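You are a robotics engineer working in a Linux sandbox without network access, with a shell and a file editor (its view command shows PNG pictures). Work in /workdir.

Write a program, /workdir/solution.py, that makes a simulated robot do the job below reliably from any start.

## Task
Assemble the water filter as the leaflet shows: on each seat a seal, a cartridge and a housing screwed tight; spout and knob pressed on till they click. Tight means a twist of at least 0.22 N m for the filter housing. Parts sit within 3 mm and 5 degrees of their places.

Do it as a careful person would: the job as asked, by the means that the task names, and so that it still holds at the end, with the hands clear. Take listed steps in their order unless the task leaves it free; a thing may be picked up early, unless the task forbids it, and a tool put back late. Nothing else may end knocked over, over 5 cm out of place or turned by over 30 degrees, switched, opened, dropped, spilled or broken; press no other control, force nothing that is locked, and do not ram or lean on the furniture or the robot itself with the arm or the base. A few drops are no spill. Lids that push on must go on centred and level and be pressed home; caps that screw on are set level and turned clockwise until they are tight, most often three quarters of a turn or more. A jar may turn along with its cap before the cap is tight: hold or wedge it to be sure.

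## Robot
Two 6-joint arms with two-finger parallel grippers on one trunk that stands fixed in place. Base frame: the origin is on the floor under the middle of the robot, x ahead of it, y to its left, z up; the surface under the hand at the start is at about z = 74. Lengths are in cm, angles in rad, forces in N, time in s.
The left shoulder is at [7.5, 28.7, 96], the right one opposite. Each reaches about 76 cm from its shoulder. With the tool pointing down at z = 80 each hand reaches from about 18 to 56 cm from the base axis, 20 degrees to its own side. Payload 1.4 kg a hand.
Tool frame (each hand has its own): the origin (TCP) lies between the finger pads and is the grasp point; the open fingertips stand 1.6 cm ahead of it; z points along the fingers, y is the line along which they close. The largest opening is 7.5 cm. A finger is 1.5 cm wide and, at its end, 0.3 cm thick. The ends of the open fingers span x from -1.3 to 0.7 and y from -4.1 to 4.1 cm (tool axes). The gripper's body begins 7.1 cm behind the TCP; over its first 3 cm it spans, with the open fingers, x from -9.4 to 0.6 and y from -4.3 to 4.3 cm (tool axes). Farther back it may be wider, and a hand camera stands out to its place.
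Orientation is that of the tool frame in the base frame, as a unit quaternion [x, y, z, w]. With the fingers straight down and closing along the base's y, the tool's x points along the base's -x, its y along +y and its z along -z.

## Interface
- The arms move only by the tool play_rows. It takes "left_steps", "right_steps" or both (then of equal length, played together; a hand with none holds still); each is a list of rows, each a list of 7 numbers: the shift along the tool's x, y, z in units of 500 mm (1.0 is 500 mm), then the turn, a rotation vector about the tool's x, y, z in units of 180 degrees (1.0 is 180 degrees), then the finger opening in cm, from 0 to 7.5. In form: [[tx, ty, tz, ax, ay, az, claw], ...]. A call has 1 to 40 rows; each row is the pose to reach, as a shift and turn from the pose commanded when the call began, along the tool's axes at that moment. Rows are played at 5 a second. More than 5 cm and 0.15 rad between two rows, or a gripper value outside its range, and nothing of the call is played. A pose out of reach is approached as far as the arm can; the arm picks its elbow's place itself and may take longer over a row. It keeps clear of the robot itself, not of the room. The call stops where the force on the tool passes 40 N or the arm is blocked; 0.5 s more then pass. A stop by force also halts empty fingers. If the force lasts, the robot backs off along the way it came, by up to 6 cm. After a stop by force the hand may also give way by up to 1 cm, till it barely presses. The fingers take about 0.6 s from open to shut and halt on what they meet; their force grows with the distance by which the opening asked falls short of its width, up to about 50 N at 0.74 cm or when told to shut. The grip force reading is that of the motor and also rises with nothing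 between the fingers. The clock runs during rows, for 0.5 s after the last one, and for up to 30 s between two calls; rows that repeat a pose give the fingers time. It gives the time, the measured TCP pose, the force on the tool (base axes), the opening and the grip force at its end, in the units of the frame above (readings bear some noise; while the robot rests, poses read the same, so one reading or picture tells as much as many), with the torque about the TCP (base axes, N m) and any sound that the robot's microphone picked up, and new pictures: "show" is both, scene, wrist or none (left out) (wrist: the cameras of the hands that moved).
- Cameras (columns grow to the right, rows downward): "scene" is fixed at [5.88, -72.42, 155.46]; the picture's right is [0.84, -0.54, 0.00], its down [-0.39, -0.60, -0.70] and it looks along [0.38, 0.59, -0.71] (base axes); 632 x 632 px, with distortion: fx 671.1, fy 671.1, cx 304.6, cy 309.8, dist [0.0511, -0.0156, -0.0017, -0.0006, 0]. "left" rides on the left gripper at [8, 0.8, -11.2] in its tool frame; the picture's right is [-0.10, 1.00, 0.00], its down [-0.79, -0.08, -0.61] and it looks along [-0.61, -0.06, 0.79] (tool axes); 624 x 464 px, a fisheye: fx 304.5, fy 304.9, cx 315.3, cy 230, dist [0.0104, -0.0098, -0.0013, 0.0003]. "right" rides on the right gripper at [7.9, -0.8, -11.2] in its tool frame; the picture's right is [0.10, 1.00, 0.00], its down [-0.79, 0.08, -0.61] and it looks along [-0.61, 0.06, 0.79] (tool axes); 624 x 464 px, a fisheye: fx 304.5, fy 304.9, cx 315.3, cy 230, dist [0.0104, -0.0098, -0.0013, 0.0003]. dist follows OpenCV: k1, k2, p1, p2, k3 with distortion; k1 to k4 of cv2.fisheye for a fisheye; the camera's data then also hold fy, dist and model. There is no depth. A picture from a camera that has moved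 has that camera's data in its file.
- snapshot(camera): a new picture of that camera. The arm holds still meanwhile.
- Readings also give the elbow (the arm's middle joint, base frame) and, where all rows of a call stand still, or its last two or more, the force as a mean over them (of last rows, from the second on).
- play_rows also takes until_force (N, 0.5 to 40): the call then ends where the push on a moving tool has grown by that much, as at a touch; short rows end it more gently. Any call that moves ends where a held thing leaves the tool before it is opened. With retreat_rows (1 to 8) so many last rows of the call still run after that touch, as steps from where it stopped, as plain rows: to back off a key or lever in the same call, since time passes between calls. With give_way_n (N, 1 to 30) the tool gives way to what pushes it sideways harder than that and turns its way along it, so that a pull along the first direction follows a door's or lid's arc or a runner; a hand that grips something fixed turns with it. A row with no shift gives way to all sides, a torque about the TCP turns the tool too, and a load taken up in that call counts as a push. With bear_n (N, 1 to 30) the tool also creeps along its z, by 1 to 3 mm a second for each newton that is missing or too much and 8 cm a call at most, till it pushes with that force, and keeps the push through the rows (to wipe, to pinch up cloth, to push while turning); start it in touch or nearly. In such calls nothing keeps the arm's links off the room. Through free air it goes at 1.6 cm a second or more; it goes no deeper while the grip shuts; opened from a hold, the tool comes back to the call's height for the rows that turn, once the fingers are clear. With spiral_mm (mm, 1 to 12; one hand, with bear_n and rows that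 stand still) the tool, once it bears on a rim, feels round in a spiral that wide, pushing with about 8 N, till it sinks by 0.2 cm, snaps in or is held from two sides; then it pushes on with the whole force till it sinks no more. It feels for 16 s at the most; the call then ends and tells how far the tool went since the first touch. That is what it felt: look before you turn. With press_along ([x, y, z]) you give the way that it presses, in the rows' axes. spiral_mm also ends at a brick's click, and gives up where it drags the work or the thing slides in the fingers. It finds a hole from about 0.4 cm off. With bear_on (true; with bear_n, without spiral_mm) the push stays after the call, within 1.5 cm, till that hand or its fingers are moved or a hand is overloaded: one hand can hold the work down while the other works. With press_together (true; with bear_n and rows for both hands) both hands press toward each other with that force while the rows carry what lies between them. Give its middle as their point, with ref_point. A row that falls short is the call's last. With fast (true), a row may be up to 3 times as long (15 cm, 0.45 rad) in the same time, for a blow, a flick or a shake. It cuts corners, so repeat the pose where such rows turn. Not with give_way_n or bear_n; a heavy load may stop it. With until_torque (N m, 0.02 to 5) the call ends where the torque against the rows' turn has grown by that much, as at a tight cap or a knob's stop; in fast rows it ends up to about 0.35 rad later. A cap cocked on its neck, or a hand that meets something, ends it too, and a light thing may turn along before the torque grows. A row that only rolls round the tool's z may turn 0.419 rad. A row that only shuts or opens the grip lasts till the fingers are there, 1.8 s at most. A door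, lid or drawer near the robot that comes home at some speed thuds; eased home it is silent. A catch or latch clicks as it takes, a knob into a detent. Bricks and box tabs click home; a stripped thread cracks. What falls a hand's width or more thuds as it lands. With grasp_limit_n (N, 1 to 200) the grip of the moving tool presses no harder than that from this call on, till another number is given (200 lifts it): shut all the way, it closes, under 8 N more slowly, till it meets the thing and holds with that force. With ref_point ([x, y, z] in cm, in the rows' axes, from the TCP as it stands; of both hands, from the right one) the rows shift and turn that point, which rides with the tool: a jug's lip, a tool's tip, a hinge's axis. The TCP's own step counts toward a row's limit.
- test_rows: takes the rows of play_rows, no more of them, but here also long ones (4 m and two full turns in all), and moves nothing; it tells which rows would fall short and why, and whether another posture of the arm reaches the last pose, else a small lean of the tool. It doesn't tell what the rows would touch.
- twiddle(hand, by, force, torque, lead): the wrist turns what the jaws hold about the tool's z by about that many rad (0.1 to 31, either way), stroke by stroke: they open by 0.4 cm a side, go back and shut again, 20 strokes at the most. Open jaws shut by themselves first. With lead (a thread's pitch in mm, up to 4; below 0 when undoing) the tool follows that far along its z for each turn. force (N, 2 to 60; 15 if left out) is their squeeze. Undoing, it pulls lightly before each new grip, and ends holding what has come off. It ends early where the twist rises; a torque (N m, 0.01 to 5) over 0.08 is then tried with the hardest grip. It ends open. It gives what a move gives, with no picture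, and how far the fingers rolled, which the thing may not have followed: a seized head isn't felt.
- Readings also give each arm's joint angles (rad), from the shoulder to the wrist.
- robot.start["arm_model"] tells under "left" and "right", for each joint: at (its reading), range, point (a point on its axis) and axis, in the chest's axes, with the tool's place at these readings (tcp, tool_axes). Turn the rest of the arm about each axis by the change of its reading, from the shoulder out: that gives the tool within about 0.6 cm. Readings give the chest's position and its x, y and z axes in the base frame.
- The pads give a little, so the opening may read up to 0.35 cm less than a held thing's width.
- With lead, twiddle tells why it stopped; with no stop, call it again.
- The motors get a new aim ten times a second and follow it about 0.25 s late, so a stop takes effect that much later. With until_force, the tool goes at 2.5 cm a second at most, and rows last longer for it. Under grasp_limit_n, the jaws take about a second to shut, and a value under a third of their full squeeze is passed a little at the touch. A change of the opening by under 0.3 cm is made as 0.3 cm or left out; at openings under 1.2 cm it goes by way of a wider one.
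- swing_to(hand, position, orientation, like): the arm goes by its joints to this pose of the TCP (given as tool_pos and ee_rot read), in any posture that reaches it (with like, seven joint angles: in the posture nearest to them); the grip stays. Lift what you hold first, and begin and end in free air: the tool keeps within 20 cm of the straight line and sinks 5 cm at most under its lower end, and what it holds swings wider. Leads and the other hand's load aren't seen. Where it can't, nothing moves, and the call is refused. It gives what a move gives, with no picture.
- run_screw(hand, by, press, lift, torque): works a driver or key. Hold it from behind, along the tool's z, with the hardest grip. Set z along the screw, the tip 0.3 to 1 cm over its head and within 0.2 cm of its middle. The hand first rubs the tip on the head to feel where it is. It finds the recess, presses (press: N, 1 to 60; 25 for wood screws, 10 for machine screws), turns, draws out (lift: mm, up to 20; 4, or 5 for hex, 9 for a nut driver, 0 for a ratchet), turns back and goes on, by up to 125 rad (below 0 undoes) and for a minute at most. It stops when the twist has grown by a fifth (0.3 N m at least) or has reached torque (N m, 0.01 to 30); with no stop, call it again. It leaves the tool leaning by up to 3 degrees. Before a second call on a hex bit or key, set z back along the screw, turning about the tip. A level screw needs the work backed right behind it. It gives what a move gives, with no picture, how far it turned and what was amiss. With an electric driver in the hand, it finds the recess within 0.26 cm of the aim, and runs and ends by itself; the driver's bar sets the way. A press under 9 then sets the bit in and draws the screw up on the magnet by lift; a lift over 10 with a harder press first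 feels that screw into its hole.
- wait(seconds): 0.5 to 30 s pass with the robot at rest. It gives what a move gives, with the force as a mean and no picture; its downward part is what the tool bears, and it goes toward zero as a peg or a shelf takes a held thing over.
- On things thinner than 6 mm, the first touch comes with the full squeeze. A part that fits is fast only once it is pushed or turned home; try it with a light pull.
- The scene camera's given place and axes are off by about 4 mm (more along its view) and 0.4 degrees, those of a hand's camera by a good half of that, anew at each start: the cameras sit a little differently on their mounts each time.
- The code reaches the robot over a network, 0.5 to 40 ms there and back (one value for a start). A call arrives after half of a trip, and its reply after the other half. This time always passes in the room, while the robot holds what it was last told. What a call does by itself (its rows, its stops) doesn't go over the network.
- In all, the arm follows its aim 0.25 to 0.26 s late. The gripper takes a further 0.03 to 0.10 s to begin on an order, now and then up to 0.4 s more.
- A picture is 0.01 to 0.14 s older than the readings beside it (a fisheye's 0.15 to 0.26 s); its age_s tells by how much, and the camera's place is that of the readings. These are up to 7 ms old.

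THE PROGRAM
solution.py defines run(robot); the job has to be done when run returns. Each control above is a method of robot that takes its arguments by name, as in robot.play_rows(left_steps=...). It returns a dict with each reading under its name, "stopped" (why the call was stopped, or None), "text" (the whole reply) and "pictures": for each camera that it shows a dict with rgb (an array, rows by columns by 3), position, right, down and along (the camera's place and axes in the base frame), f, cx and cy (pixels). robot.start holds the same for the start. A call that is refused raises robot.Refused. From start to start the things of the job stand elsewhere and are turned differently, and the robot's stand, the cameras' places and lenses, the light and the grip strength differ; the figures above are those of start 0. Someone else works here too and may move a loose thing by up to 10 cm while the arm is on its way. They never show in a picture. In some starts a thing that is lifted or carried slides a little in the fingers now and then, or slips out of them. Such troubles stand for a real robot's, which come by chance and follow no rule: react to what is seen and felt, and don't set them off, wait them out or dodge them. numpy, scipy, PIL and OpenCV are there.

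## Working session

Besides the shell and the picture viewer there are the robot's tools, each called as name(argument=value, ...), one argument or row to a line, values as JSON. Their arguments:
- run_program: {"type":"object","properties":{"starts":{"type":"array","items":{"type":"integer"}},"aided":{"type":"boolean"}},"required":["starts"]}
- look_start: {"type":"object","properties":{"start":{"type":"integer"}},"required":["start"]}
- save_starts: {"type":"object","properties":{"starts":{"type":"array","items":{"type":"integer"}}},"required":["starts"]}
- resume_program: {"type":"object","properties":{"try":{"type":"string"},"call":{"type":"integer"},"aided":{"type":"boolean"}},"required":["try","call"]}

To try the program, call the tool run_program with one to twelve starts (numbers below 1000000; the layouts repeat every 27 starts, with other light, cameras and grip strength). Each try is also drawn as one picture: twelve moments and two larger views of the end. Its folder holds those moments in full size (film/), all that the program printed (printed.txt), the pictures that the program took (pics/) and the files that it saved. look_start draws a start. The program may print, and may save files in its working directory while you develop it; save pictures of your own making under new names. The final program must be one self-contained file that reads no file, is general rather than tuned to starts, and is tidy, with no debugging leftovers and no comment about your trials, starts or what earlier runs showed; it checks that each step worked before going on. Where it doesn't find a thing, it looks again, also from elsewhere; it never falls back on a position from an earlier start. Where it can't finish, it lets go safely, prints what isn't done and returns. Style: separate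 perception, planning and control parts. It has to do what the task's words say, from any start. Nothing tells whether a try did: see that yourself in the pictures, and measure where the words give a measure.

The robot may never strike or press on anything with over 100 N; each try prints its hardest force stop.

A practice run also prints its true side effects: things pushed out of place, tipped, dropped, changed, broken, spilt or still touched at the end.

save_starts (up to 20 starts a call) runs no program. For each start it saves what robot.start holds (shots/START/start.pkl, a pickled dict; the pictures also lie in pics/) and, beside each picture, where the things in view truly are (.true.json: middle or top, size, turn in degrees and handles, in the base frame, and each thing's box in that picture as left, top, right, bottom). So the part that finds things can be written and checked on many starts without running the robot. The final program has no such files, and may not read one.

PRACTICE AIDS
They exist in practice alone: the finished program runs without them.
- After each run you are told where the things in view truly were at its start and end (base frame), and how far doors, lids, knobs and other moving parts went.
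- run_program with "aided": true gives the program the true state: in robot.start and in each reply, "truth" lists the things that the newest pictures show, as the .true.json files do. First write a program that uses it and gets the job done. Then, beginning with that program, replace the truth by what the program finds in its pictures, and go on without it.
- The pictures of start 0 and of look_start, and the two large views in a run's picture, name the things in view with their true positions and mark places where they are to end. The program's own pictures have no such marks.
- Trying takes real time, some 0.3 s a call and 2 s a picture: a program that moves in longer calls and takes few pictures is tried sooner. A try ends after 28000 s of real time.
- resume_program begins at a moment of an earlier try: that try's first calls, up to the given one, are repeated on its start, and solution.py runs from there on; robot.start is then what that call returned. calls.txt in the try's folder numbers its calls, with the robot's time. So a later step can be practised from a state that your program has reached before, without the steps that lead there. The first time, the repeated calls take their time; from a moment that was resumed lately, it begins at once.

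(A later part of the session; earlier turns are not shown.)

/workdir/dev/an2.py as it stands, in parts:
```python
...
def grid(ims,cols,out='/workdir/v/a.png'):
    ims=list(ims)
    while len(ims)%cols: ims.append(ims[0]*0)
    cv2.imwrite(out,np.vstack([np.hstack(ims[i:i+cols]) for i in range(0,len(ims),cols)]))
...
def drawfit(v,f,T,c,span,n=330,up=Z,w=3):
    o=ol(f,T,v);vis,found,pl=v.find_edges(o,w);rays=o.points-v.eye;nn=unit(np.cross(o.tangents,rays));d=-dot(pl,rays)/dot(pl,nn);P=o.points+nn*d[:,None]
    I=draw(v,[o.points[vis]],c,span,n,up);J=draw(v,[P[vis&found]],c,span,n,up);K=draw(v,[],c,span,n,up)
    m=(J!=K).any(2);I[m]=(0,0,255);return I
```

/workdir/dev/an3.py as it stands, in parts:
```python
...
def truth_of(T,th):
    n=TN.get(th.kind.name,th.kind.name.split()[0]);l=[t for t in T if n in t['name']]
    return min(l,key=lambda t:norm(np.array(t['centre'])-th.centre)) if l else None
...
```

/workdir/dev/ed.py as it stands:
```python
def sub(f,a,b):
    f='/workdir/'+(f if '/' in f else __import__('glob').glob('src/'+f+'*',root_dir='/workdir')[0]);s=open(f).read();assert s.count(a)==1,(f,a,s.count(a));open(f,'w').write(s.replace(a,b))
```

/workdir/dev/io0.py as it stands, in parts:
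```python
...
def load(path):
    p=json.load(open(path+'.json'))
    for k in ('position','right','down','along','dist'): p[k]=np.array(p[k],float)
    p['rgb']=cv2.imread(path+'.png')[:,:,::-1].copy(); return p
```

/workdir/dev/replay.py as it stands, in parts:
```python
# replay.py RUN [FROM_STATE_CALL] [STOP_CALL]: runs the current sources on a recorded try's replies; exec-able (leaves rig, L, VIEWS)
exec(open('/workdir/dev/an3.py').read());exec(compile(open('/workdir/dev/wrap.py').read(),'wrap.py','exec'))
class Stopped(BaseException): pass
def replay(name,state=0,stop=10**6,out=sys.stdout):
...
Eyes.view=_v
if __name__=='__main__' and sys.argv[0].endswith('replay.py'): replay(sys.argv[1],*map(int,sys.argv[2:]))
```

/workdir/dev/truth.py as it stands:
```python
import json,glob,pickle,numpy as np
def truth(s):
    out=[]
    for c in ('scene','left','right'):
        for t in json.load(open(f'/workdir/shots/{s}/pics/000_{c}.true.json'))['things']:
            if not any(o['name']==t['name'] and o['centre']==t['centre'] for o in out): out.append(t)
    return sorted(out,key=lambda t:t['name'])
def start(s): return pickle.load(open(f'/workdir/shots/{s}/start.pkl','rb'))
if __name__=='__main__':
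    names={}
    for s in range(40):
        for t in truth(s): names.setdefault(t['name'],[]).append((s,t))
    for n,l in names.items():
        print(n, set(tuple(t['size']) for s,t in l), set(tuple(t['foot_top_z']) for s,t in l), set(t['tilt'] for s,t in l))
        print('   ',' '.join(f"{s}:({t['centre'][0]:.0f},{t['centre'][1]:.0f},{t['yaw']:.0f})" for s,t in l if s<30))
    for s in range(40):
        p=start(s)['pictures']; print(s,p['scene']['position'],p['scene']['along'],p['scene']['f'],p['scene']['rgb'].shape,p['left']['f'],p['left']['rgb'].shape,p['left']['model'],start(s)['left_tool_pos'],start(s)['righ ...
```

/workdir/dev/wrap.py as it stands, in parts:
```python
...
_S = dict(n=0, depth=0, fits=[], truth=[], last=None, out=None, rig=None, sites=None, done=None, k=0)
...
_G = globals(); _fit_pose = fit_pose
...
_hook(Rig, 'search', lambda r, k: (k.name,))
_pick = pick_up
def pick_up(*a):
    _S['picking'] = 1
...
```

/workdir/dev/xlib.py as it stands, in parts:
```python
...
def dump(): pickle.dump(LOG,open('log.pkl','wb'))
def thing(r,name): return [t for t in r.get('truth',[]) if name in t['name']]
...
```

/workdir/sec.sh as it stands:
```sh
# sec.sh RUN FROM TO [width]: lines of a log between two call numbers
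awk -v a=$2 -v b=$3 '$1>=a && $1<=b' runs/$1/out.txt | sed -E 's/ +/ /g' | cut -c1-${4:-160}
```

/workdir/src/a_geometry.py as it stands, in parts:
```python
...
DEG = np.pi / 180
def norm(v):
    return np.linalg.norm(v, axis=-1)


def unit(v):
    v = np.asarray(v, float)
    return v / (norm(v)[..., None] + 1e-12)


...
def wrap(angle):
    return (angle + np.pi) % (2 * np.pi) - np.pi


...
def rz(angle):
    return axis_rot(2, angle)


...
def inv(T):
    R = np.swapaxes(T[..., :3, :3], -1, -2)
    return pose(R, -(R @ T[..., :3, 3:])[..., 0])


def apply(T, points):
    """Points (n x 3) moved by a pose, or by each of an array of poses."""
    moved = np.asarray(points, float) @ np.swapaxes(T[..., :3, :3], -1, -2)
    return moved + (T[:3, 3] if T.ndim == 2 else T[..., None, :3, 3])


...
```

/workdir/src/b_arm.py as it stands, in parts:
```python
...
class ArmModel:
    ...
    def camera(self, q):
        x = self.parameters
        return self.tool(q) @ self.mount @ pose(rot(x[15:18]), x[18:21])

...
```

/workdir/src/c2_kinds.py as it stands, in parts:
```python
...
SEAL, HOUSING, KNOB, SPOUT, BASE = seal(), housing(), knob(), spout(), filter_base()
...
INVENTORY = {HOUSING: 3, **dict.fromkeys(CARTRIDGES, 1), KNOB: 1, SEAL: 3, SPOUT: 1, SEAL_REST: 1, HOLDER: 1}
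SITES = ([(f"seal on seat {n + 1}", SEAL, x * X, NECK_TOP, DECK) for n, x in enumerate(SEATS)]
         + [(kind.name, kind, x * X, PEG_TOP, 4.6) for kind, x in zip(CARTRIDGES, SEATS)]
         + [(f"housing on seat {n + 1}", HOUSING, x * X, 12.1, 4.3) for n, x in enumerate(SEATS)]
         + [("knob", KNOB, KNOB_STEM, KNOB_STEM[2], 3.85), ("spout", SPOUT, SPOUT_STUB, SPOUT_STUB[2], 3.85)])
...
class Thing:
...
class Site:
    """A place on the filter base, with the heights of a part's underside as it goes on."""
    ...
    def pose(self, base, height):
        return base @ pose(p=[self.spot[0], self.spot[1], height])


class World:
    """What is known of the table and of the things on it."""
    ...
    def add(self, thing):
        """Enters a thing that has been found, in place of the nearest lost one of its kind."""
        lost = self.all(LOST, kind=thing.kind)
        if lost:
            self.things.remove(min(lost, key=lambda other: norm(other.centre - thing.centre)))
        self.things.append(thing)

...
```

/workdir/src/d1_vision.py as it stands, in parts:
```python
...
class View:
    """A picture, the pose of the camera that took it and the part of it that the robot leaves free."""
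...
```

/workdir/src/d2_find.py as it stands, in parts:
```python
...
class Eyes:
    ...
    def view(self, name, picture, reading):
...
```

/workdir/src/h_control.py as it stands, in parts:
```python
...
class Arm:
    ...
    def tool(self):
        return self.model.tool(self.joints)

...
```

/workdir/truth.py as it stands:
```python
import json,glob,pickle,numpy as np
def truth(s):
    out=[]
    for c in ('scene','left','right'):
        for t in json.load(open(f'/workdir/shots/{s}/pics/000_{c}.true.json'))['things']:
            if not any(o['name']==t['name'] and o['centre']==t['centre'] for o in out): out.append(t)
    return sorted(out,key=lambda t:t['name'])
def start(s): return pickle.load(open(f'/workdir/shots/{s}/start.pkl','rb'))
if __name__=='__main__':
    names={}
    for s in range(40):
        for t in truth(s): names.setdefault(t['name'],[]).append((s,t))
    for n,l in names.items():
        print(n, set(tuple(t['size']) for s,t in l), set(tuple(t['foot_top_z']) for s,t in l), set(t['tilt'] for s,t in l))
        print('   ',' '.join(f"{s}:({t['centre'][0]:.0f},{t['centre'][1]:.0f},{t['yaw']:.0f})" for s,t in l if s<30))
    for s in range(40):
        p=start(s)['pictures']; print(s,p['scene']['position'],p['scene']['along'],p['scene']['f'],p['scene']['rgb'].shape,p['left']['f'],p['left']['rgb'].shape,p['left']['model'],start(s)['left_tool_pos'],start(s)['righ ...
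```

```bash
cd /workdir && cat dev/an3.py; sed -n '/def draw(/,$p' dev/an2.py
```

```text
import sys,pickle,os,json,time,glob,numpy as np
sys.path.insert(0,'/workdir/dev')
from truth import start,truth
np.set_printoptions(precision=2,suppress=True,linewidth=200)
for f in sorted(glob.glob('/workdir/src/*.py')): exec(compile(open(f).read(),f,'exec'))
_s=open('/workdir/dev/an2.py').read();exec(_s[_s.index('def draw('):])
def calls(run,pics=True):
    d='/workdir/runs/'+run;f=open(d+'/calls.pkl','rb');L=[]
    while 1:
        try: L.append(pickle.load(f))
        except Exception: break
    class P(dict):
        def __missing__(s,k):
            if k!='rgb': raise KeyError(k)
            return np.ascontiguousarray(cv2.imread(s['file'])[:,:,::-1])
    for n,(name,kw,r) in enumerate(L): r['pictures']={c:P(p,file=d+'/c%03d_%s.png'%(n,c)) for c,p in r['pictures'].items()}
    return L
TN={'seal':'sealing','housing':'housing','spout':'swivel','knob':'knob','seal rest':'rest','spout holder':'holder','filter base':'filter base'}
def truth_of(T,th):
    n=TN.get(th.kind.name,th.kind.name.split()[0]);l=[t for t in T if n in t['name']]
    return min(l,key=lambda t:norm(np.array(t['centre'])-th.centre)) if l else None
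def overlay(v,things,scale=1):
    I=cv2.resize(v.rgb[:,:,::-1],None,fx=scale,fy=scale).copy();m=cv2.resize(v.free,None,fx=scale,fy=scale)==0;I[m]=I[m]//2+[40,0,0]
    for t in things:
        P=ol(t.kind.outline,t.pose,v).points
        for x,y in v.project(P)[v.shows(P)]: cv2.circle(I,(int((x+.5)*scale),int((y+.5)*scale)),1 if scale>1.4 else 0,(0,255,0),-1)
    return I
def draw(v,outs,c,span,n=380,up=Z,mask=True):
    d=np.array(c)-v.eye;L=norm(d);d=d/L;r=unit(np.cross(d,up));u=np.cross(d,r)
    g=(np.arange(n)-(n-1)/2)/n*span;uv=v.project(np.array(c)+g[None,:,None]*r+g[:,None,None]*u).astype(np.float32)
    I=cv2.remap(v.rgb,uv,None,cv2.INTER_CUBIC);I=np.clip((I/255)**.8*255,0,255).astype(np.uint8)[:,:,::-1].copy()
    if mask: I[cv2.remap(v.free,uv,None,cv2.INTER_NEAREST)==0,1]+=40
    for o in outs:
        P=(o.points if hasattr(o,'points') else o)-v.eye;P=P/(P@d)[:,None]*L
        for x,y in zip(P@r,P@u): cv2.circle(I,(int((x/span*n+(n-1)/2)*8),int((y/span*n+(n-1)/2)*8)),9,(0,255,0),-1,cv2.LINE_AA,3)
    return I
def grid(ims,cols,out='/workdir/v/a.png'):
    ims=list(ims)
    while len(ims)%cols: ims.append(ims[0]*0)
    cv2.imwrite(out,np.vstack([np.hstack(ims[i:i+cols]) for i in range(0,len(ims),cols)]))
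def ol(f,T,v): return f(apply(inv(T),v.eye)).moved(T)
def orth(v,T,x0,x1,y0,y1,res):
    A,B=np.meshgrid(np.arange(x0,x1,res),np.arange(y1,y0,-res));P=apply(T,np.stack([A,B,0*A],-1))
    I=cv2.remap(v.rgb,v.project(P).astype(np.float32),None,cv2.INTER_CUBIC)[:,:,::-1].copy()
    for x in range(int(x0),int(x1)+1):
        for y in range(int(y0),int(y1)+1): cv2.circle(I,(int((x-x0)/res),int((y1-y)/res)),2 if x%5==0 and y%5==0 else 1,(255,255,0),-1)
    return I
def drawfit(v,f,T,c,span,n=330,up=Z,w=3):
    o=ol(f,T,v);vis,found,pl=v.find_edges(o,w);rays=o.points-v.eye;nn=unit(np.cross(o.tangents,rays));d=-dot(pl,rays)/dot(pl,nn);P=o.points+nn*d[:,None]
    I=draw(v,[o.points[vis]],c,span,n,up);J=draw(v,[P[vis&found]],c,span,n,up);K=draw(v,[],c,span,n,up)
    m=(J!=K).any(2);I[m]=(0,0,255);return I
```

```bash
cd /workdir && cat > dev/t1.py <<'E'
exec(open('/workdir/dev/replay.py').read())
import io
rec={}
_fh=fit_held
def fit_held(w,v,t,g):
    r=_fh(w,v,t,g);rec[_S['n']]=(v,t.kind,r,v.free.copy());return r
rig=replay('027_start1',53,62,io.StringIO())
ims=[]
for n in (59,60,61,62):
    v,k,g,fr=rec[n];v.free=fr;T=v.tool@g
    ims.append(drawfit(v,k.outline,T,T[:3,3],8,n=460,up=-v.camera[:3,1]))
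    print(n,apply(g,k.centre),g[:3,2])
grid(ims,2)
E
python3 dev/t1.py
```

```text
59 [ 0.05 -2.56  1.11] [-0.33  0.   -0.94]
60 [ 0.05 -2.53  1.06] [-0.35  0.01 -0.94]
61 [ 0.05 -2.53  1.05] [-0.35  0.   -0.94]
62 [ 0.17 -2.46  0.86] [-0.35  0.02 -0.93]
```

View /workdir/v/a.png

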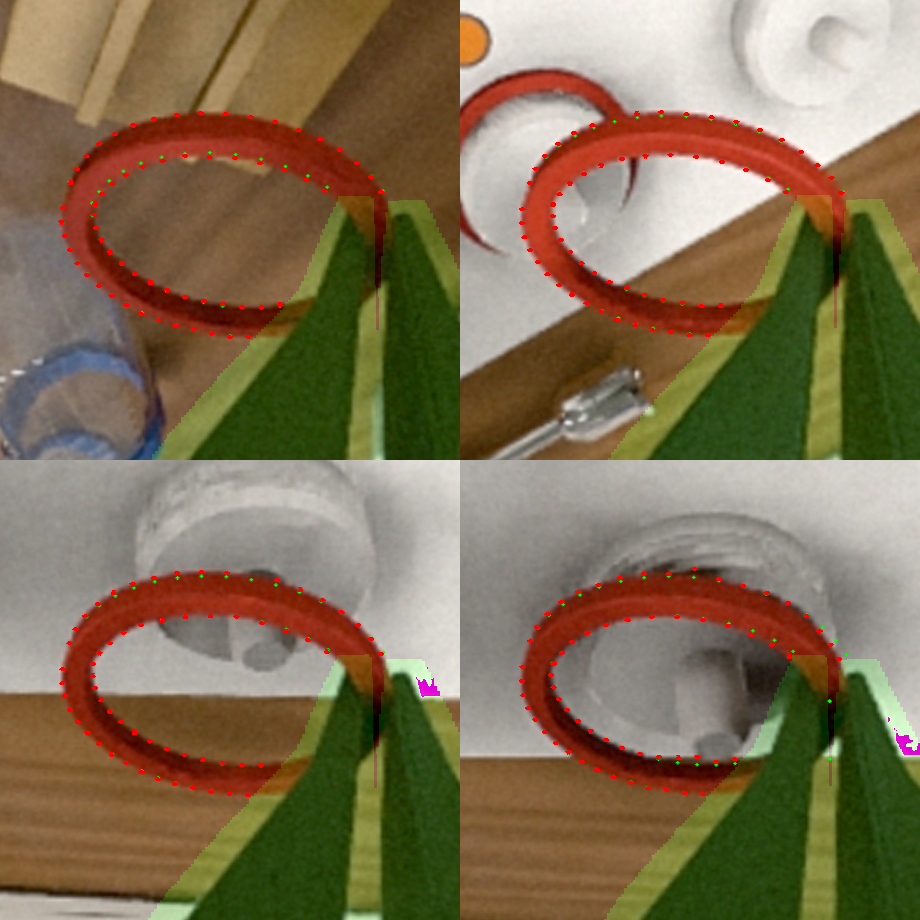

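```bash
cd /workdir && python3 - <<'E'
exec(open('dev/ed.py').read())
sub('dev/wrap.py',"_pick = pick_up\n",'''def _percept(name):
    f = _G[name]
    def g(world, view, *a):
        if _S.get('pf') is None: _S['pf'] = open(_S.get('pfname', 'percepts.pkl'), 'wb')
        T = world.things; enc = lambda x: ('T', T.index(x)) if isinstance(x, Thing) else ('S', x.name, T.index(x.thing)) if isinstance(x, Site) else x
        d = dict(name=name, n=_S['n'], view={k: v for k, v in vars(view).items() if k not in ('rgb', 'free')}, free=cv2.imencode('.png', view.free)[1], truth=_S['truth'],
                 things=[(t.kind.name, t.pose.copy(), t.state) for t in T], args=[enc(x) for x in a], opening=_S['last'].get(str(view.side) + '_opening'))
        d['result'] = r = f(world, view, *a); _pk.dump(d, _S['pf']); _S['pf'].flush(); return r
    _G[name] = g
for _n in ('follow', 'sight_base', 'fit_held', 'fit_seated'): _percept(_n)
_pick = pick_up
''')
E
cat > dev/collect.py <<'E'
exec(open('/workdir/dev/replay.py').read())
import io
name=sys.argv[1];_S['pfname']='/workdir/runs/%s/percepts.pkl'%name
replay(name,0,10**6,open('/tmp/replay_%s.txt'%name,'w'));print(name,_S['n'])
E
sed -i "s/if __name__=='__main__' and sys.argv\[0\].endswith('replay.py')/if sys.argv[0].endswith('replay.py')/" dev/replay.py
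time (for s in 1 12; do python3 dev/collect.py 027_start$s & done; wait; for s in 18 21; do python3 dev/collect.py 027_start$s & done; wait); for s in 1 12 18 21; do tail -1 runs/027_start$s/out.txt; done
```

```text
seal on seat 1, attempt 1: the left hand missed its grip
seal on seat 1, attempt 2: the left arm stopped: stopped in row 6 (left hand): the held thing left the tool; the commanded pose is now the measured one
seal on seat 2, attempt 1: the seal sits badly
seal on seat 2, attempt 2: no seal was found within reach
seal on seat 2, attempt 3: no seal was found within reach
seal on seat 2, attempt 4: no seal was found within reach
seal on seat 2, attempt 5: no seal was found within reach
seal on seat 2, attempt 6: no seal was found within reach
seal on seat 2, attempt 7: no seal was found within reach
white cartridge, attempt 1: the white cartridge is not where it was
spout, attempt 1: no spout was found within reach
spout, attempt 2: no spout was found within reach
spout, attempt 3: no spout was found within reach
spout, attempt 4: no spout was found within reach
spout, attempt 5: no spout was found within reach
spout, attempt 6: no spout was found within reach
spout, attempt 7: no spout was found within reach
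Not done: seal on seat 2, housing on seat 2, spout
027_start1 286
black cartridge, attempt 1: the black cartridge is not where it was
housing on seat 2, attempt 1: the housing binds before it is home
housing on seat 2, attempt 2: the housing binds before it is home
housing on seat 2, attempt 3: the housing binds before it is home
housing on seat 2, attempt 4: the housing binds before it is home
housing on seat 2, attempt 5: the housing binds before it is home
housing on seat 2, attempt 6: the housing binds before it is home
housing on seat 2, attempt 7: the housing binds before it is home
housing on seat 3, attempt 1: the housing does not get tight
housing on seat 3, attempt 2: the housing does not get tight
spout, attempt 1: the spout does not go on
spout, attempt 2: the spout does not go on
Not done: housing on seat 2
027_start12 531
seal on seat 1, attempt 1: the seal sits badly
seal on seat 2, attempt 1: no seal was found within reach
seal on seat 2, attempt 2: no seal was found within reach
seal on seat 2, attempt 3: no seal was found within reach
seal on seat 2, attempt 4: no seal was found within reach
seal on seat 2, attempt 5: no seal was found within reach
seal on seat 2, attempt 6: no seal was found within reach
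seal on seat 2, attempt 7: no seal was found within reach
housing on seat 1, attempt 1: the housing binds before it is home
housing on seat 1, attempt 2: the housing binds before it is home
housing on seat 1, attempt 3: the housing binds before it is home
housing on seat 1, attempt 4: the housing binds before it is home
housing on seat 1, attempt 5: the housing binds before it is home
housing on seat 1, attempt 6: the housing binds before it is home
housing on seat 1, attempt 7: the housing binds before it is home
Not done: seal on seat 2, housing on seat 1, housing on seat 2
027_start18 416
housing on seat 2, attempt 1: something is in the way of the right hand
housing on seat 2, attempt 2: something is in the way of the right hand
housing on seat 2, attempt 3: something is in the way of the right hand
housing on seat 2, attempt 4: the housing binds before it is home
knob, attempt 1: the knob does not go on
spout, attempt 1: the spout is not on its site
spout, attempt 2: no spout was found within reach
spout, attempt 3: no spout was found within reach
spout, attempt 4: no spout was found within reach
spout, attempt 5: no spout was found within reach
spout, attempt 6: no spout was found within reach
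spout, attempt 7: no spout was found within reach
Not done: spout
027_start21 355
286 end t879 cpu33
531 end t1714 cpu43
416 end t1138 cpu34
355 end t1137 cpu41
real	1m5.233s
user	1m52.912s
sys	0m2.035s
```

```bash
cd /workdir && cat > dev/pc.py <<'E'
# loader for recorded perception calls: for d in percepts(runs,name): d.world,d.view,d.args,d.result,d.truth,d.base (base pose seen in that view)
exec(open('/workdir/dev/an3.py').read())
from types import SimpleNamespace as NS
KINDS={k.name:k for k in (*INVENTORY,BASE)}
def percepts(runs,name,kind=None,only=None):
    for run in sorted(glob.glob('/workdir/runs/'+runs)):
        if not os.path.exists(run+'/percepts.pkl'): continue
        f=open(run+'/percepts.pkl','rb');L=[]
        while 1:
            try: L.append(pickle.load(f))
            except Exception: break
        bases={d['n']:d['result'] for d in L if d['name']=='sight_base'};seen=set()
        for d in L:
            if d['name']!=name or only and d['n'] not in only: continue
            w=World();w.things=[Thing(KINDS[n],p,s) for n,p,s in d['things']];w.base=w.things[0];args=[];th=None
            for a in d['args']:
                if isinstance(a,tuple) and a[0]=='T': th=a=w.things[a[1]]
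                elif isinstance(a,tuple): th=w.things[a[2]];a=Site(*[r for r in SITES if r[0]==a[1]][0],th)
                args.append(a)
            if kind and kind not in th.kind.name or (d['n'],id(th) if name=='follow' else 0) in seen: continue
            seen.add((d['n'],0))
            v=View.__new__(View);vars(v).update(d['view']);v.free=cv2.imdecode(d['free'],0)
            v.rgb=np.ascontiguousarray(cv2.imread(run+'/c%03d_%s.png'%(d['n'],v.side or 'scene'))[:,:,::-1])
            b=[x for x in d['truth'] if 'filter base' in x['name']]
            B=pose(rz(b[0]['yaw']*DEG),b[0]['centre'][:2]+[74.5])@pose(p=X) if b else None
            yield NS(run=os.path.basename(run),n=d['n'],world=w,view=v,args=args,thing=th,result=d['result'],truth=d['truth'],base=bases.get(d['n']),B=B,t=th and truth_of(d['truth'],th),opening=d['opening'])
E
python3 - <<'E'
exec(open('/workdir/dev/pc.py').read())
for k in ('seal','housing','spout'):
  for i,d in enumerate(percepts('027_start21','fit_held',k)):
    if d.base is None or d.B is None: continue
    H=d.B@inv(d.base)@d.view.tool@d.result
    print(d.n,d.t,'est z',H[:3,2],'x',H[:3,0])
    if i>3: break
E
```

```text
19 {'name': 'sealing ring', 'centre': [34.1, -16.6, 75.8], 'size': [5.7, 5.7, 0.5], 'yaw': -81.0, 'tilt': 0, 'foot_top_z': [75.6, 76.1]} est z [-0.07 -0.01  1.  ] x [0.11 0.99 0.02]
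20 {'name': 'sealing ring', 'centre': [47.5, 5.9, 81.5], 'size': [5.7, 5.7, 0.5], 'yaw': 6.0, 'tilt': 10, 'foot_top_z': [80.7, 82.3]} est z [ 0.01 -0.18  0.98] x [0.27 0.95 0.17]
21 {'name': 'sealing ring', 'centre': [47.3, 6.1, 79.4], 'size': [5.7, 5.7, 0.5], 'yaw': 7.0, 'tilt': 11, 'foot_top_z': [78.5, 80.2]} est z [ 0.03 -0.18  0.98] x [0.27 0.95 0.17]
33 {'name': 'sealing ring', 'centre': [31.3, 0.1, 75.8], 'size': [5.7, 5.7, 0.5], 'yaw': -81.0, 'tilt': 0, 'foot_top_z': [75.6, 76.1]} est z [ 0.09 -0.07  0.99] x [-0.5   0.86  0.11]
114 {'name': 'filter housing', 'centre': [31.8, -28.5, 76.8], 'size': [5.6, 5.6, 10.0], 'yaw': 63.0, 'tilt': 90, 'foot_top_z': [74.0, 79.6]} est z [-0.04  0.02  1.  ] x [ 0.97 -0.25  0.04]
342 {'name': 'swivel spout', 'centre': [46.6, -15.3, 94.4], 'size': [7.9, 2.9, 16.0], 'yaw': 74.0, 'tilt': 50, 'foot_top_z': [88.0, 100.8]} est z [ 0.44 -0.08  0.89] x [ 0.24  0.97 -0.03]
343 {'name': 'swivel spout', 'centre': [51.3, -17.5, 90.7], 'size': [7.9, 2.9, 16.0], 'yaw': 27.0, 'tilt': 24, 'foot_top_z': [82.7, 98.7]} est z [ 0.01 -0.05  1.  ] x [0.87 0.49 0.01]
344 {'name': 'swivel spout', 'centre': [51.3, -17.6, 89.9], 'size': [7.9, 2.9, 16.0], 'yaw': 27.0, 'tilt': 19, 'foot_top_z': [81.9, 98.0]} est z [-0.02  0.03  1.  ] x [0.88 0.48 0.  ]
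345 {'name': 'swivel spout', 'centre': [51.2, -17.6, 89.8], 'size': [7.9, 2.9, 16.0], 'yaw': 27.0, 'tilt': 21, 'foot_top_z': [81.7, 97.8]} est z [-0.01  0.02  1.  ] x [ 0.87  0.5  -0.01]
```

```bash
cd /workdir && python3 - <<'E'
exec(open('dev/ed.py').read())
sub('dev/pc.py',"            b=[x for x in d['truth']","            if name=='fit_held': th.pose=v.tool@d['result']\n            b=[x for x in d['truth']")
E
cat > dev/t2.py <<'E'
exec(open('/workdir/dev/pc.py').read())
import collections
def errs(d,g):
    H=d.B@inv(d.base)@d.view.tool@g;cam=d.B@inv(d.base)@d.view.camera
    c=apply(H,d.thing.kind.centre);e=c-d.t['centre'];ray=unit(c-cam[:3,3]);r=unit(np.cross(ray,cam[:3,1]));u=np.cross(ray,r)
    return np.array([e@ray,e@r,e@u,np.degrees(np.arccos(abs(H[2,2])))-min(d.t['tilt'],180-d.t['tilt'])])
if __name__=='__main__':
  E=collections.defaultdict(list)
  for d in percepts('027*','fit_held'):
    if d.base is None or d.B is None or not d.t: continue
    e=errs(d,d.result);E[d.thing.kind.name].append(e)
    if norm(e[:3])>.55 or abs(e[3])>5: print(d.run[4:],d.n,d.thing.kind.name[:6],e,end=' ; ')
  print()
  for k,e in E.items(): e=np.array(e);print(k,len(e),'median',np.median(e,0),'mad',1.5*np.median(abs(e-np.median(e,0)),0))
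E
python3 dev/t2.py
```

```text
start1 62 seal [-0.62 -0.07 -0.07 -0.15] ; start1 154 housin [ 0.16 -0.08 -0.08  5.97] ; start1 213 housin [-0.53 -0.19 -0.01 -4.  ] ; start12 104 housin [-0.68 -0.21 -0.24 -6.96] ; start12 105 housin [-0.61 -0.15 -0.2  -6.34] ; start12 107 housin [ 0.4  -0.05  0.2   5.33] ; start12 279 housin [ 0.59  0.01 -0.23  0.87] ; start12 280 housin [ 0.76 -0.15 -0.12 -5.25] ; start12 283 housin [ 0.97 -0.06 -0.2  -8.16] ; start12 421 spout [-0.49  0.11  0.37 -1.18] ; start12 432 spout [-0.33 -0.15 -0.2   5.83] ; start12 449 spout [ 0.56 -0.08  0.12  1.07] ; start12 450 spout [ 0.61 -0.02  0.03 -2.5 ] ; start12 451 spout [ 0.55 -0.05  0.09 -1.89] ; start12 455 spout [ 0.55  0.02  0.07 -1.69] ; start12 480 spout [-0.06 -0.13 -0.45  5.14] ; start18 85 orange [-0.24  0.04 -0.18 -5.88] ; start18 86 orange [-0.31  0.03 -0.22 -5.05] ; start18 97 black  [ 0.22 -0.02  0.09  6.08] ; start18 99 black  [ 0.25  0.01  0.05 -7.09] ; start18 100 black  [ 0.31  0.04  0.14 -6.69] ; start18 270 housin [ 0.54 -0.12  0.5   4.49] ; start18 271 housin [ 0.47 -0.09  0.44  4.23] ; start18 367 spout [-0.69 -0.27 -0.22 -0.08] ; start18 368 spout [-0.73 -0.27 -0.26  0.7 ] ; start18 373 spout [-0.81 -0.17  0.1  -7.58] ; start18 374 spout [-0.74 -0.13  0.01 -6.75] ; start18 375 spout [-0.77 -0.17 -0.11 -4.92] ; start18 377 spout [-0.92 -0.19 -0.06 -7.79] ; start18 378 spout [-0.85 -0.16  0.01 -7.58] ; start18 379 spout [-0.76 -0.16 -0.01 -6.29] ; start21 114 housin [ 0.91  0.05 -0.   -7.37] ; start21 115 housin [ 1.1   0.09  0.03 -3.62] ; start21 117 housin [  0.98   0.12  -0.06 -10.55] ; start21 118 housin [  1.14   0.18  -0.08 -10.56] ; start21 119 housin [  1.08   0.18   0.01 -10.28] ; start21 251 housin [-0.58 -0.03 -0.16 -0.03] ; start21 252 housin [-0.5  -0.05 -0.09 -6.99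] ; start21 297 knob [-0.62  0.01 -0.    0.16] ; start21 342 spout [ -0.06  -0.13   1.1  -23.33] ; start21 343 spout [  0.01  -0.14   1.26 -21.19] ; start21 344 spout [ -0.04  -0.21   1.36 -16.88] ; start21 345 spout [ -0.29  -0.33   1.41 -19.53] ; start21 346 spout [ -0.42  -0.4    1.42 -21.82] ; 
seal 41 median [-0.25 -0.03 -0.01  0.08] mad [0.14 0.08 0.06 0.45]
orange cartridge 18 median [-0.15 -0.   -0.1  -1.03] mad [0.08 0.05 0.11 0.75]
black cartridge 19 median [-0.08 -0.    0.07 -0.82] mad [0.27 0.07 0.07 1.29]
white cartridge 22 median [-0.32 -0.03  0.05 -0.33] mad [0.07 0.05 0.07 0.82]
housing 44 median [ 0.14 -0.02  0.02 -1.72] mad [0.37 0.09 0.12 3.64]
knob 34 median [-0.23 -0.   -0.01 -0.32] mad [0.25 0.05 0.04 0.52]
spout 55 median [ 0.18 -0.03 -0.01 -1.83] mad [0.44 0.1  0.12 1.44]
```

```bash
cd /workdir && cat > dev/t3.py <<'E'
exec(open('/workdir/dev/pc.py').read())
ims=[]
for a in sys.argv[2:]:
    r,n=a.split(':')
    for d in percepts('*'+r,'fit_held',None,[int(n)]):
        v=d.view;T=v.tool@d.result;k=d.thing.kind
        ims.append(drawfit(v,k.outline,T,apply(T,k.centre),float(sys.argv[1]),n=440,up=-v.camera[:3,1]));break
grid(ims,2 if len(ims)<5 else 3)
E
python3 dev/t3.py 13 027_start21:114 027_start21:117 027_start12:283 027_start12:104
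```

```text
(no output)
```

View /workdir/v/a.png

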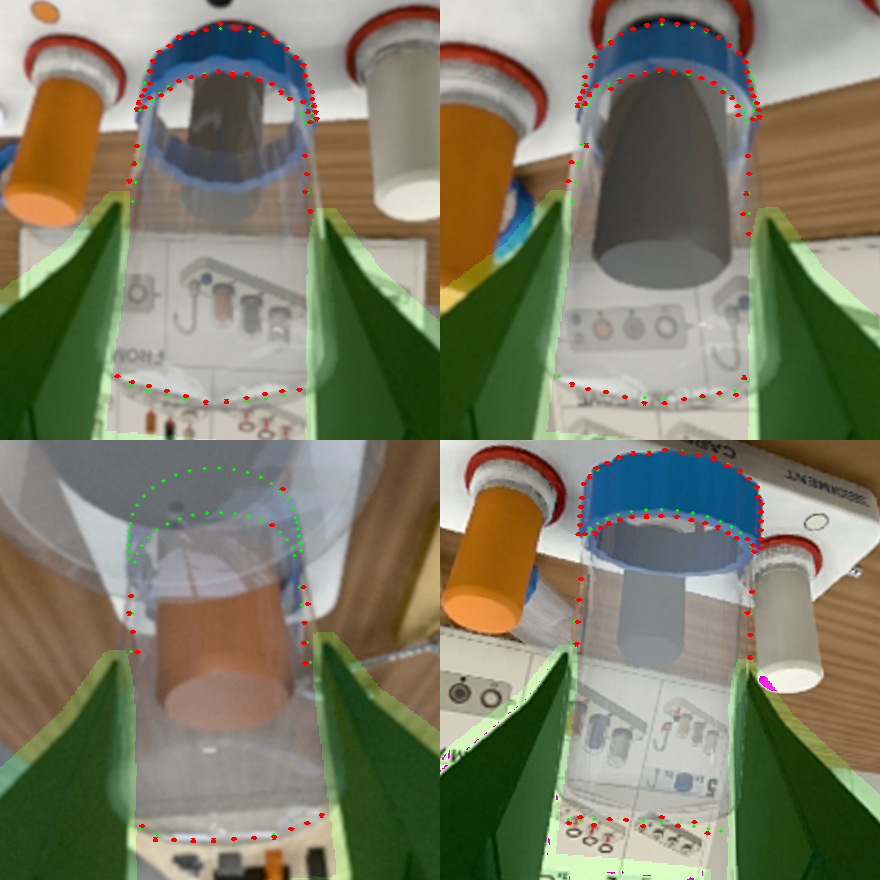

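```bash
cd /workdir && sh sec.sh 027_start1 28 40 150 | grep -v plan_leg; echo; sh sec.sh 027_start21 279 355 165 | grep -v "plan_leg none" | awk '!/ follow |fit_held/ || /NONE|KEPT/ || $1>334' | uniq | sed -E 's/sight_base \[[^]]*\] [0-9.]+//' | head -75
```

```text
 28 sight_base [-0.03 -0.51 0.25] 1.0 0.97/0.69 0.94/0.68 
 28 pick_up t91
 28 follow seal [-0.16 -0.49 0.37] 0.99/1.00 
 29 follow seal [0.03 0.12 -0.03] 0.96/0.94 
 31 MISHAP the left hand missed its grip
 34 pick_up t108
 34 follow seal [0.31 0.05 0.06] 0.94/1.00 
 35 follow seal [-0.03 -0.01 -0.09] 0.92/0.97 
 37 shut w0.32 of 0.47 
 38 fit_held [-0.21 0.29 0.52] 2.4 0.78/0.74 0.76/0.75 w0.32 
 39 !! stopped in row 6 (left hand): the held thing left the tool; the commanded pose is now the 
 39 MISHAP the left arm stopped: stopped in row 6 (left hand): the held thing left the tool; the commanded pose is now the measured one

280 shut w5.45 of 5.54 
281 !! stopped in row 4 (right hand): the torque grew by the amount asked; the commanded pose is 
282 turn_once twist 0.66 rest 28 grip 27 lag [0.06 -0. 0.16] 
286  1.00/0.61 1.00/0.48 
286 fit_seated [-0.04 0. 3.53] tilt [1. -1.] yaw 89 0.69/1.00 0.72/1.00 | T [6.1 -0.08 3.65] tilt 0 yaw -93 
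286 ===== knob t927 cpu29
286 plan_leg left 0.8 [48.42 34.27 74.85] lean45 o4.6 -> site lean45 
289 pick_up t934
292 shut w2.66 of 2.68 
293 plan_leg left 0.1 [48.31 34.31 78.64] lean44 o4.6 -> site lean45 
294  0.98/0.69 0.98/0.54 held at [11.31 -8.24 11.92] tilt [-23. 19.] | T [10.94 -7.89 11.75] tilt 30 yaw -72 
294 put_on t953
295  0.78/0.26 held at [13.35 -3.13 6.26] tilt [1. 1.] | T [13.45 -2.85 6.15] tilt 1 yaw -90 
296 sight_base NONE 0.14/0.59 0.10/0.66 0.12/0.62 
297  0.73/0.29 held at [13.46 -3.44 5.79] tilt [0. 1.] | T [13.65 -2.84 5.65] tilt 1 yaw -90 
298  0.71/0.28 held at [13.61 -3.02 5.3] tilt [0. -0.] | T [13.75 -2.54 5.15] tilt 2 yaw -90 
300  0.72/0.27 held at [13.36 -2.98 5.13] tilt [-0. -0.] | T [13.45 -2.55 5.05] tilt 1 yaw -90 
301  0.74/0.29 held at [13.59 -3.05 5.66] tilt [0. 1.] | T [13.75 -2.54 5.55] tilt 1 yaw -90 
302  0.75/0.27 held at [13.46 -3. 5.12] tilt [-0. -0.] | T [13.55 -2.65 5.05] tilt 1 yaw -90 
304  0.74/0.27 held at [13.45 -3.05 5.25] tilt [-0. -0.] | T [13.55 -2.75 5.15] tilt 0 yaw -90 
306  0.76/0.27 held at [13.53 -3. 5.26] tilt [-0. -1.] | T [13.65 -2.54 5.15] tilt 1 yaw -90 
308  0.76/0.27 held at [13.32 -3.04 5.39] tilt [0. 1.] | T [13.45 -2.55 5.25] tilt 1 yaw -90 
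309 MISHAP the knob does not go on
310 plan_leg left 0.0 [43.17 -20.18 80.67] lean51 o4.6 -> site lean48 
311  0.97/0.69 0.97/0.54 held at [11.41 -8.13 11.91] tilt [-23. 21.] | T [11.04 -7.79 11.75] tilt 32 yaw -73 
311 put_on t1002
312  0.77/0.39 held at [13.39 -3.25 6.39] tilt [-0. -0.] | T [13.45 -2.95 6.35] tilt 1 yaw -76 
313  0.76/0.36 held at [13.59 -3.12 5.58] tilt [-0. 1.] | T [13.65 -2.74 5.45] tilt 0 yaw -76 
314  0.78/0.37 held at [13.48 -2.88 5.31] tilt [-0. -1.] | T [13.55 -2.65 5.25] tilt 1 yaw -76 
316  0.77/0.37 held at [13.6 -2.97 5.6] tilt [-0. 1.] | T [13.55 -2.75 5.55] tilt 1 yaw -76 
317  0.75/0.37 held at [13.43 -3.11 5.43] tilt [0. 1.] | T [13.35 -2.85 5.15] tilt 1 yaw -76 
319  0.75/0.35 held at [13.51 -2.97 4.91] tilt [-0. 0.] | T [13.55 -2.75 4.85] tilt 1 yaw -76 
320  0.77/0.37 held at [13.5 -3.2 5.62] tilt [0. 1.] | T [13.55 -2.85 5.55] tilt 1 yaw -76 
321  0.76/0.36 held at [13.43 -2.96 5.43] tilt [0. -0.] | T [13.45 -2.65 5.35] tilt 1 yaw -76 
323  0.81/0.36 held at [13.54 -3.07 5.21] tilt [0. 1.] | T [13.55 -2.85 5.15] tilt 1 yaw -76 
326 -- press_home t1042
326 plan_stroke left want 0 1.7 lean45 0 deg 4.6 
326 plan_stroke right want 0 0.0 lean0 0 deg 4.6 
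329  1.00/0.32 1.00/0.24 
329 fit_seated [0.01 0.07 3.79] tilt [-1. 1.] yaw 95 0.90/1.00 0.88/1.00 | T [13.46 -3.05 3.85] tilt 0 yaw -77 
329 plan_stroke right want 0 0.0 lean0 0 deg 4.6 
329 begin_stroke t1052
330  1.00/0.21 
332 shut w2.66 of 2.68 
333 !! snap 
333 press 22 N clicks 1 
335 ===== spout t1066 cpu32
335 plan_leg right 2.1 [34.86 -42.26 74.84] lean34 o2.4 -> site lean62 
337 pick_up t1070
337 follow spout [-0.31 0.09 -0.02] 0.42/0.91 0.90/0.92 
338 follow spout [-0.23 0.13 -0.24] 0.86/0.73 
340 shut w0.79 of 0.78 
341 fit_held [1.67 -0.02 1.11] 18.8 0.50/0.29 0.71/0.47 w0.79 
341 plan_leg right 0.7 [34.39 -40.27 78.32] lean28 o2.4 -> site lean43 
342 fit_held [-0.22 -0.06 -0.13] 2.2 0.53/0.45 0.55/0.70 w0.79 
342  0.61/0.46 0.94/0.63 0.97/0.48 held at [11.97 -5.06 12.04] tilt [4. 25.] | T [10.31 -0.2 11.9] tilt 50 yaw 165 
342 put_on t1088
343 fit_held [0.06 0.04 0.04] 2.5 0.54/0.29 0.52/0.49 w0.79 
343 fit_held [-0.08 -0. 0.14] 1.9 0.68/0.28 w0.79 
343  1.00/0.04 held at [12.87 2.13 6.9] tilt [5. 1.] | T [12.42 4.53 8.2] tilt 24 yaw 117 
344 fit_held [0.2 0.01 -0.11] 2.1 0.48/0.28 0.51/0.39 w0.79 
344  1.00/0.03 held at [13.7 2.43 6.07] tilt [-2. -1.] | T [12.52 4.54 7.4] tilt 19 yaw 117 
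345 fit_held [0.16 0.01 -0.16] 1.2 0.68/0.28 w0.79 
345  1.00/0.03 held at [13.38 2.1 6.] tilt [-1. -0.] | T [12.52 4.44 7.3] tilt 21 yaw 117 
346 fit_held [0.12 0.02 -0.09] 1.0 0.48/0.30 0.45/0.47 w0.79 
346  1.00/0.04 held at [13.23 2.15 6.11] tilt [1. 0.] | T [12.92 4.64 7.4] tilt 23 yaw 117 
347 fit_held [0.04 -0. -0.04] 1.8 0.39/0.20 0.45/0.22 w0.79 
349 -- press_home t1106
349 plan_stroke left want -120 8.3 lean75 20 deg 3.0 
349 plan_stroke right want -120 1.2 lean63 95 deg 3.0 
351  1.00/0.73 1.00/0.54 
351 fit_seated NONE 0.26/0.88 0.25/0.94 | T [12.86 13.94 -7.5] tilt 94 yaw 112 
352  0.57/0.52 0.98/0.39 
352 fit_seated NONE 0.19/1.00 0.29/1.00 | T [12.86 13.94 -7.5] tilt 94 yaw 112 
353  1.00/0.12 1.00/0.09 
```

```bash
cd /workdir && python3 dev/t3.py 20 027_start21:341 027_start21:342 027_start21:343 027_start12:421 027_start12:450 027_start18:373
```

```text
(no output)
```

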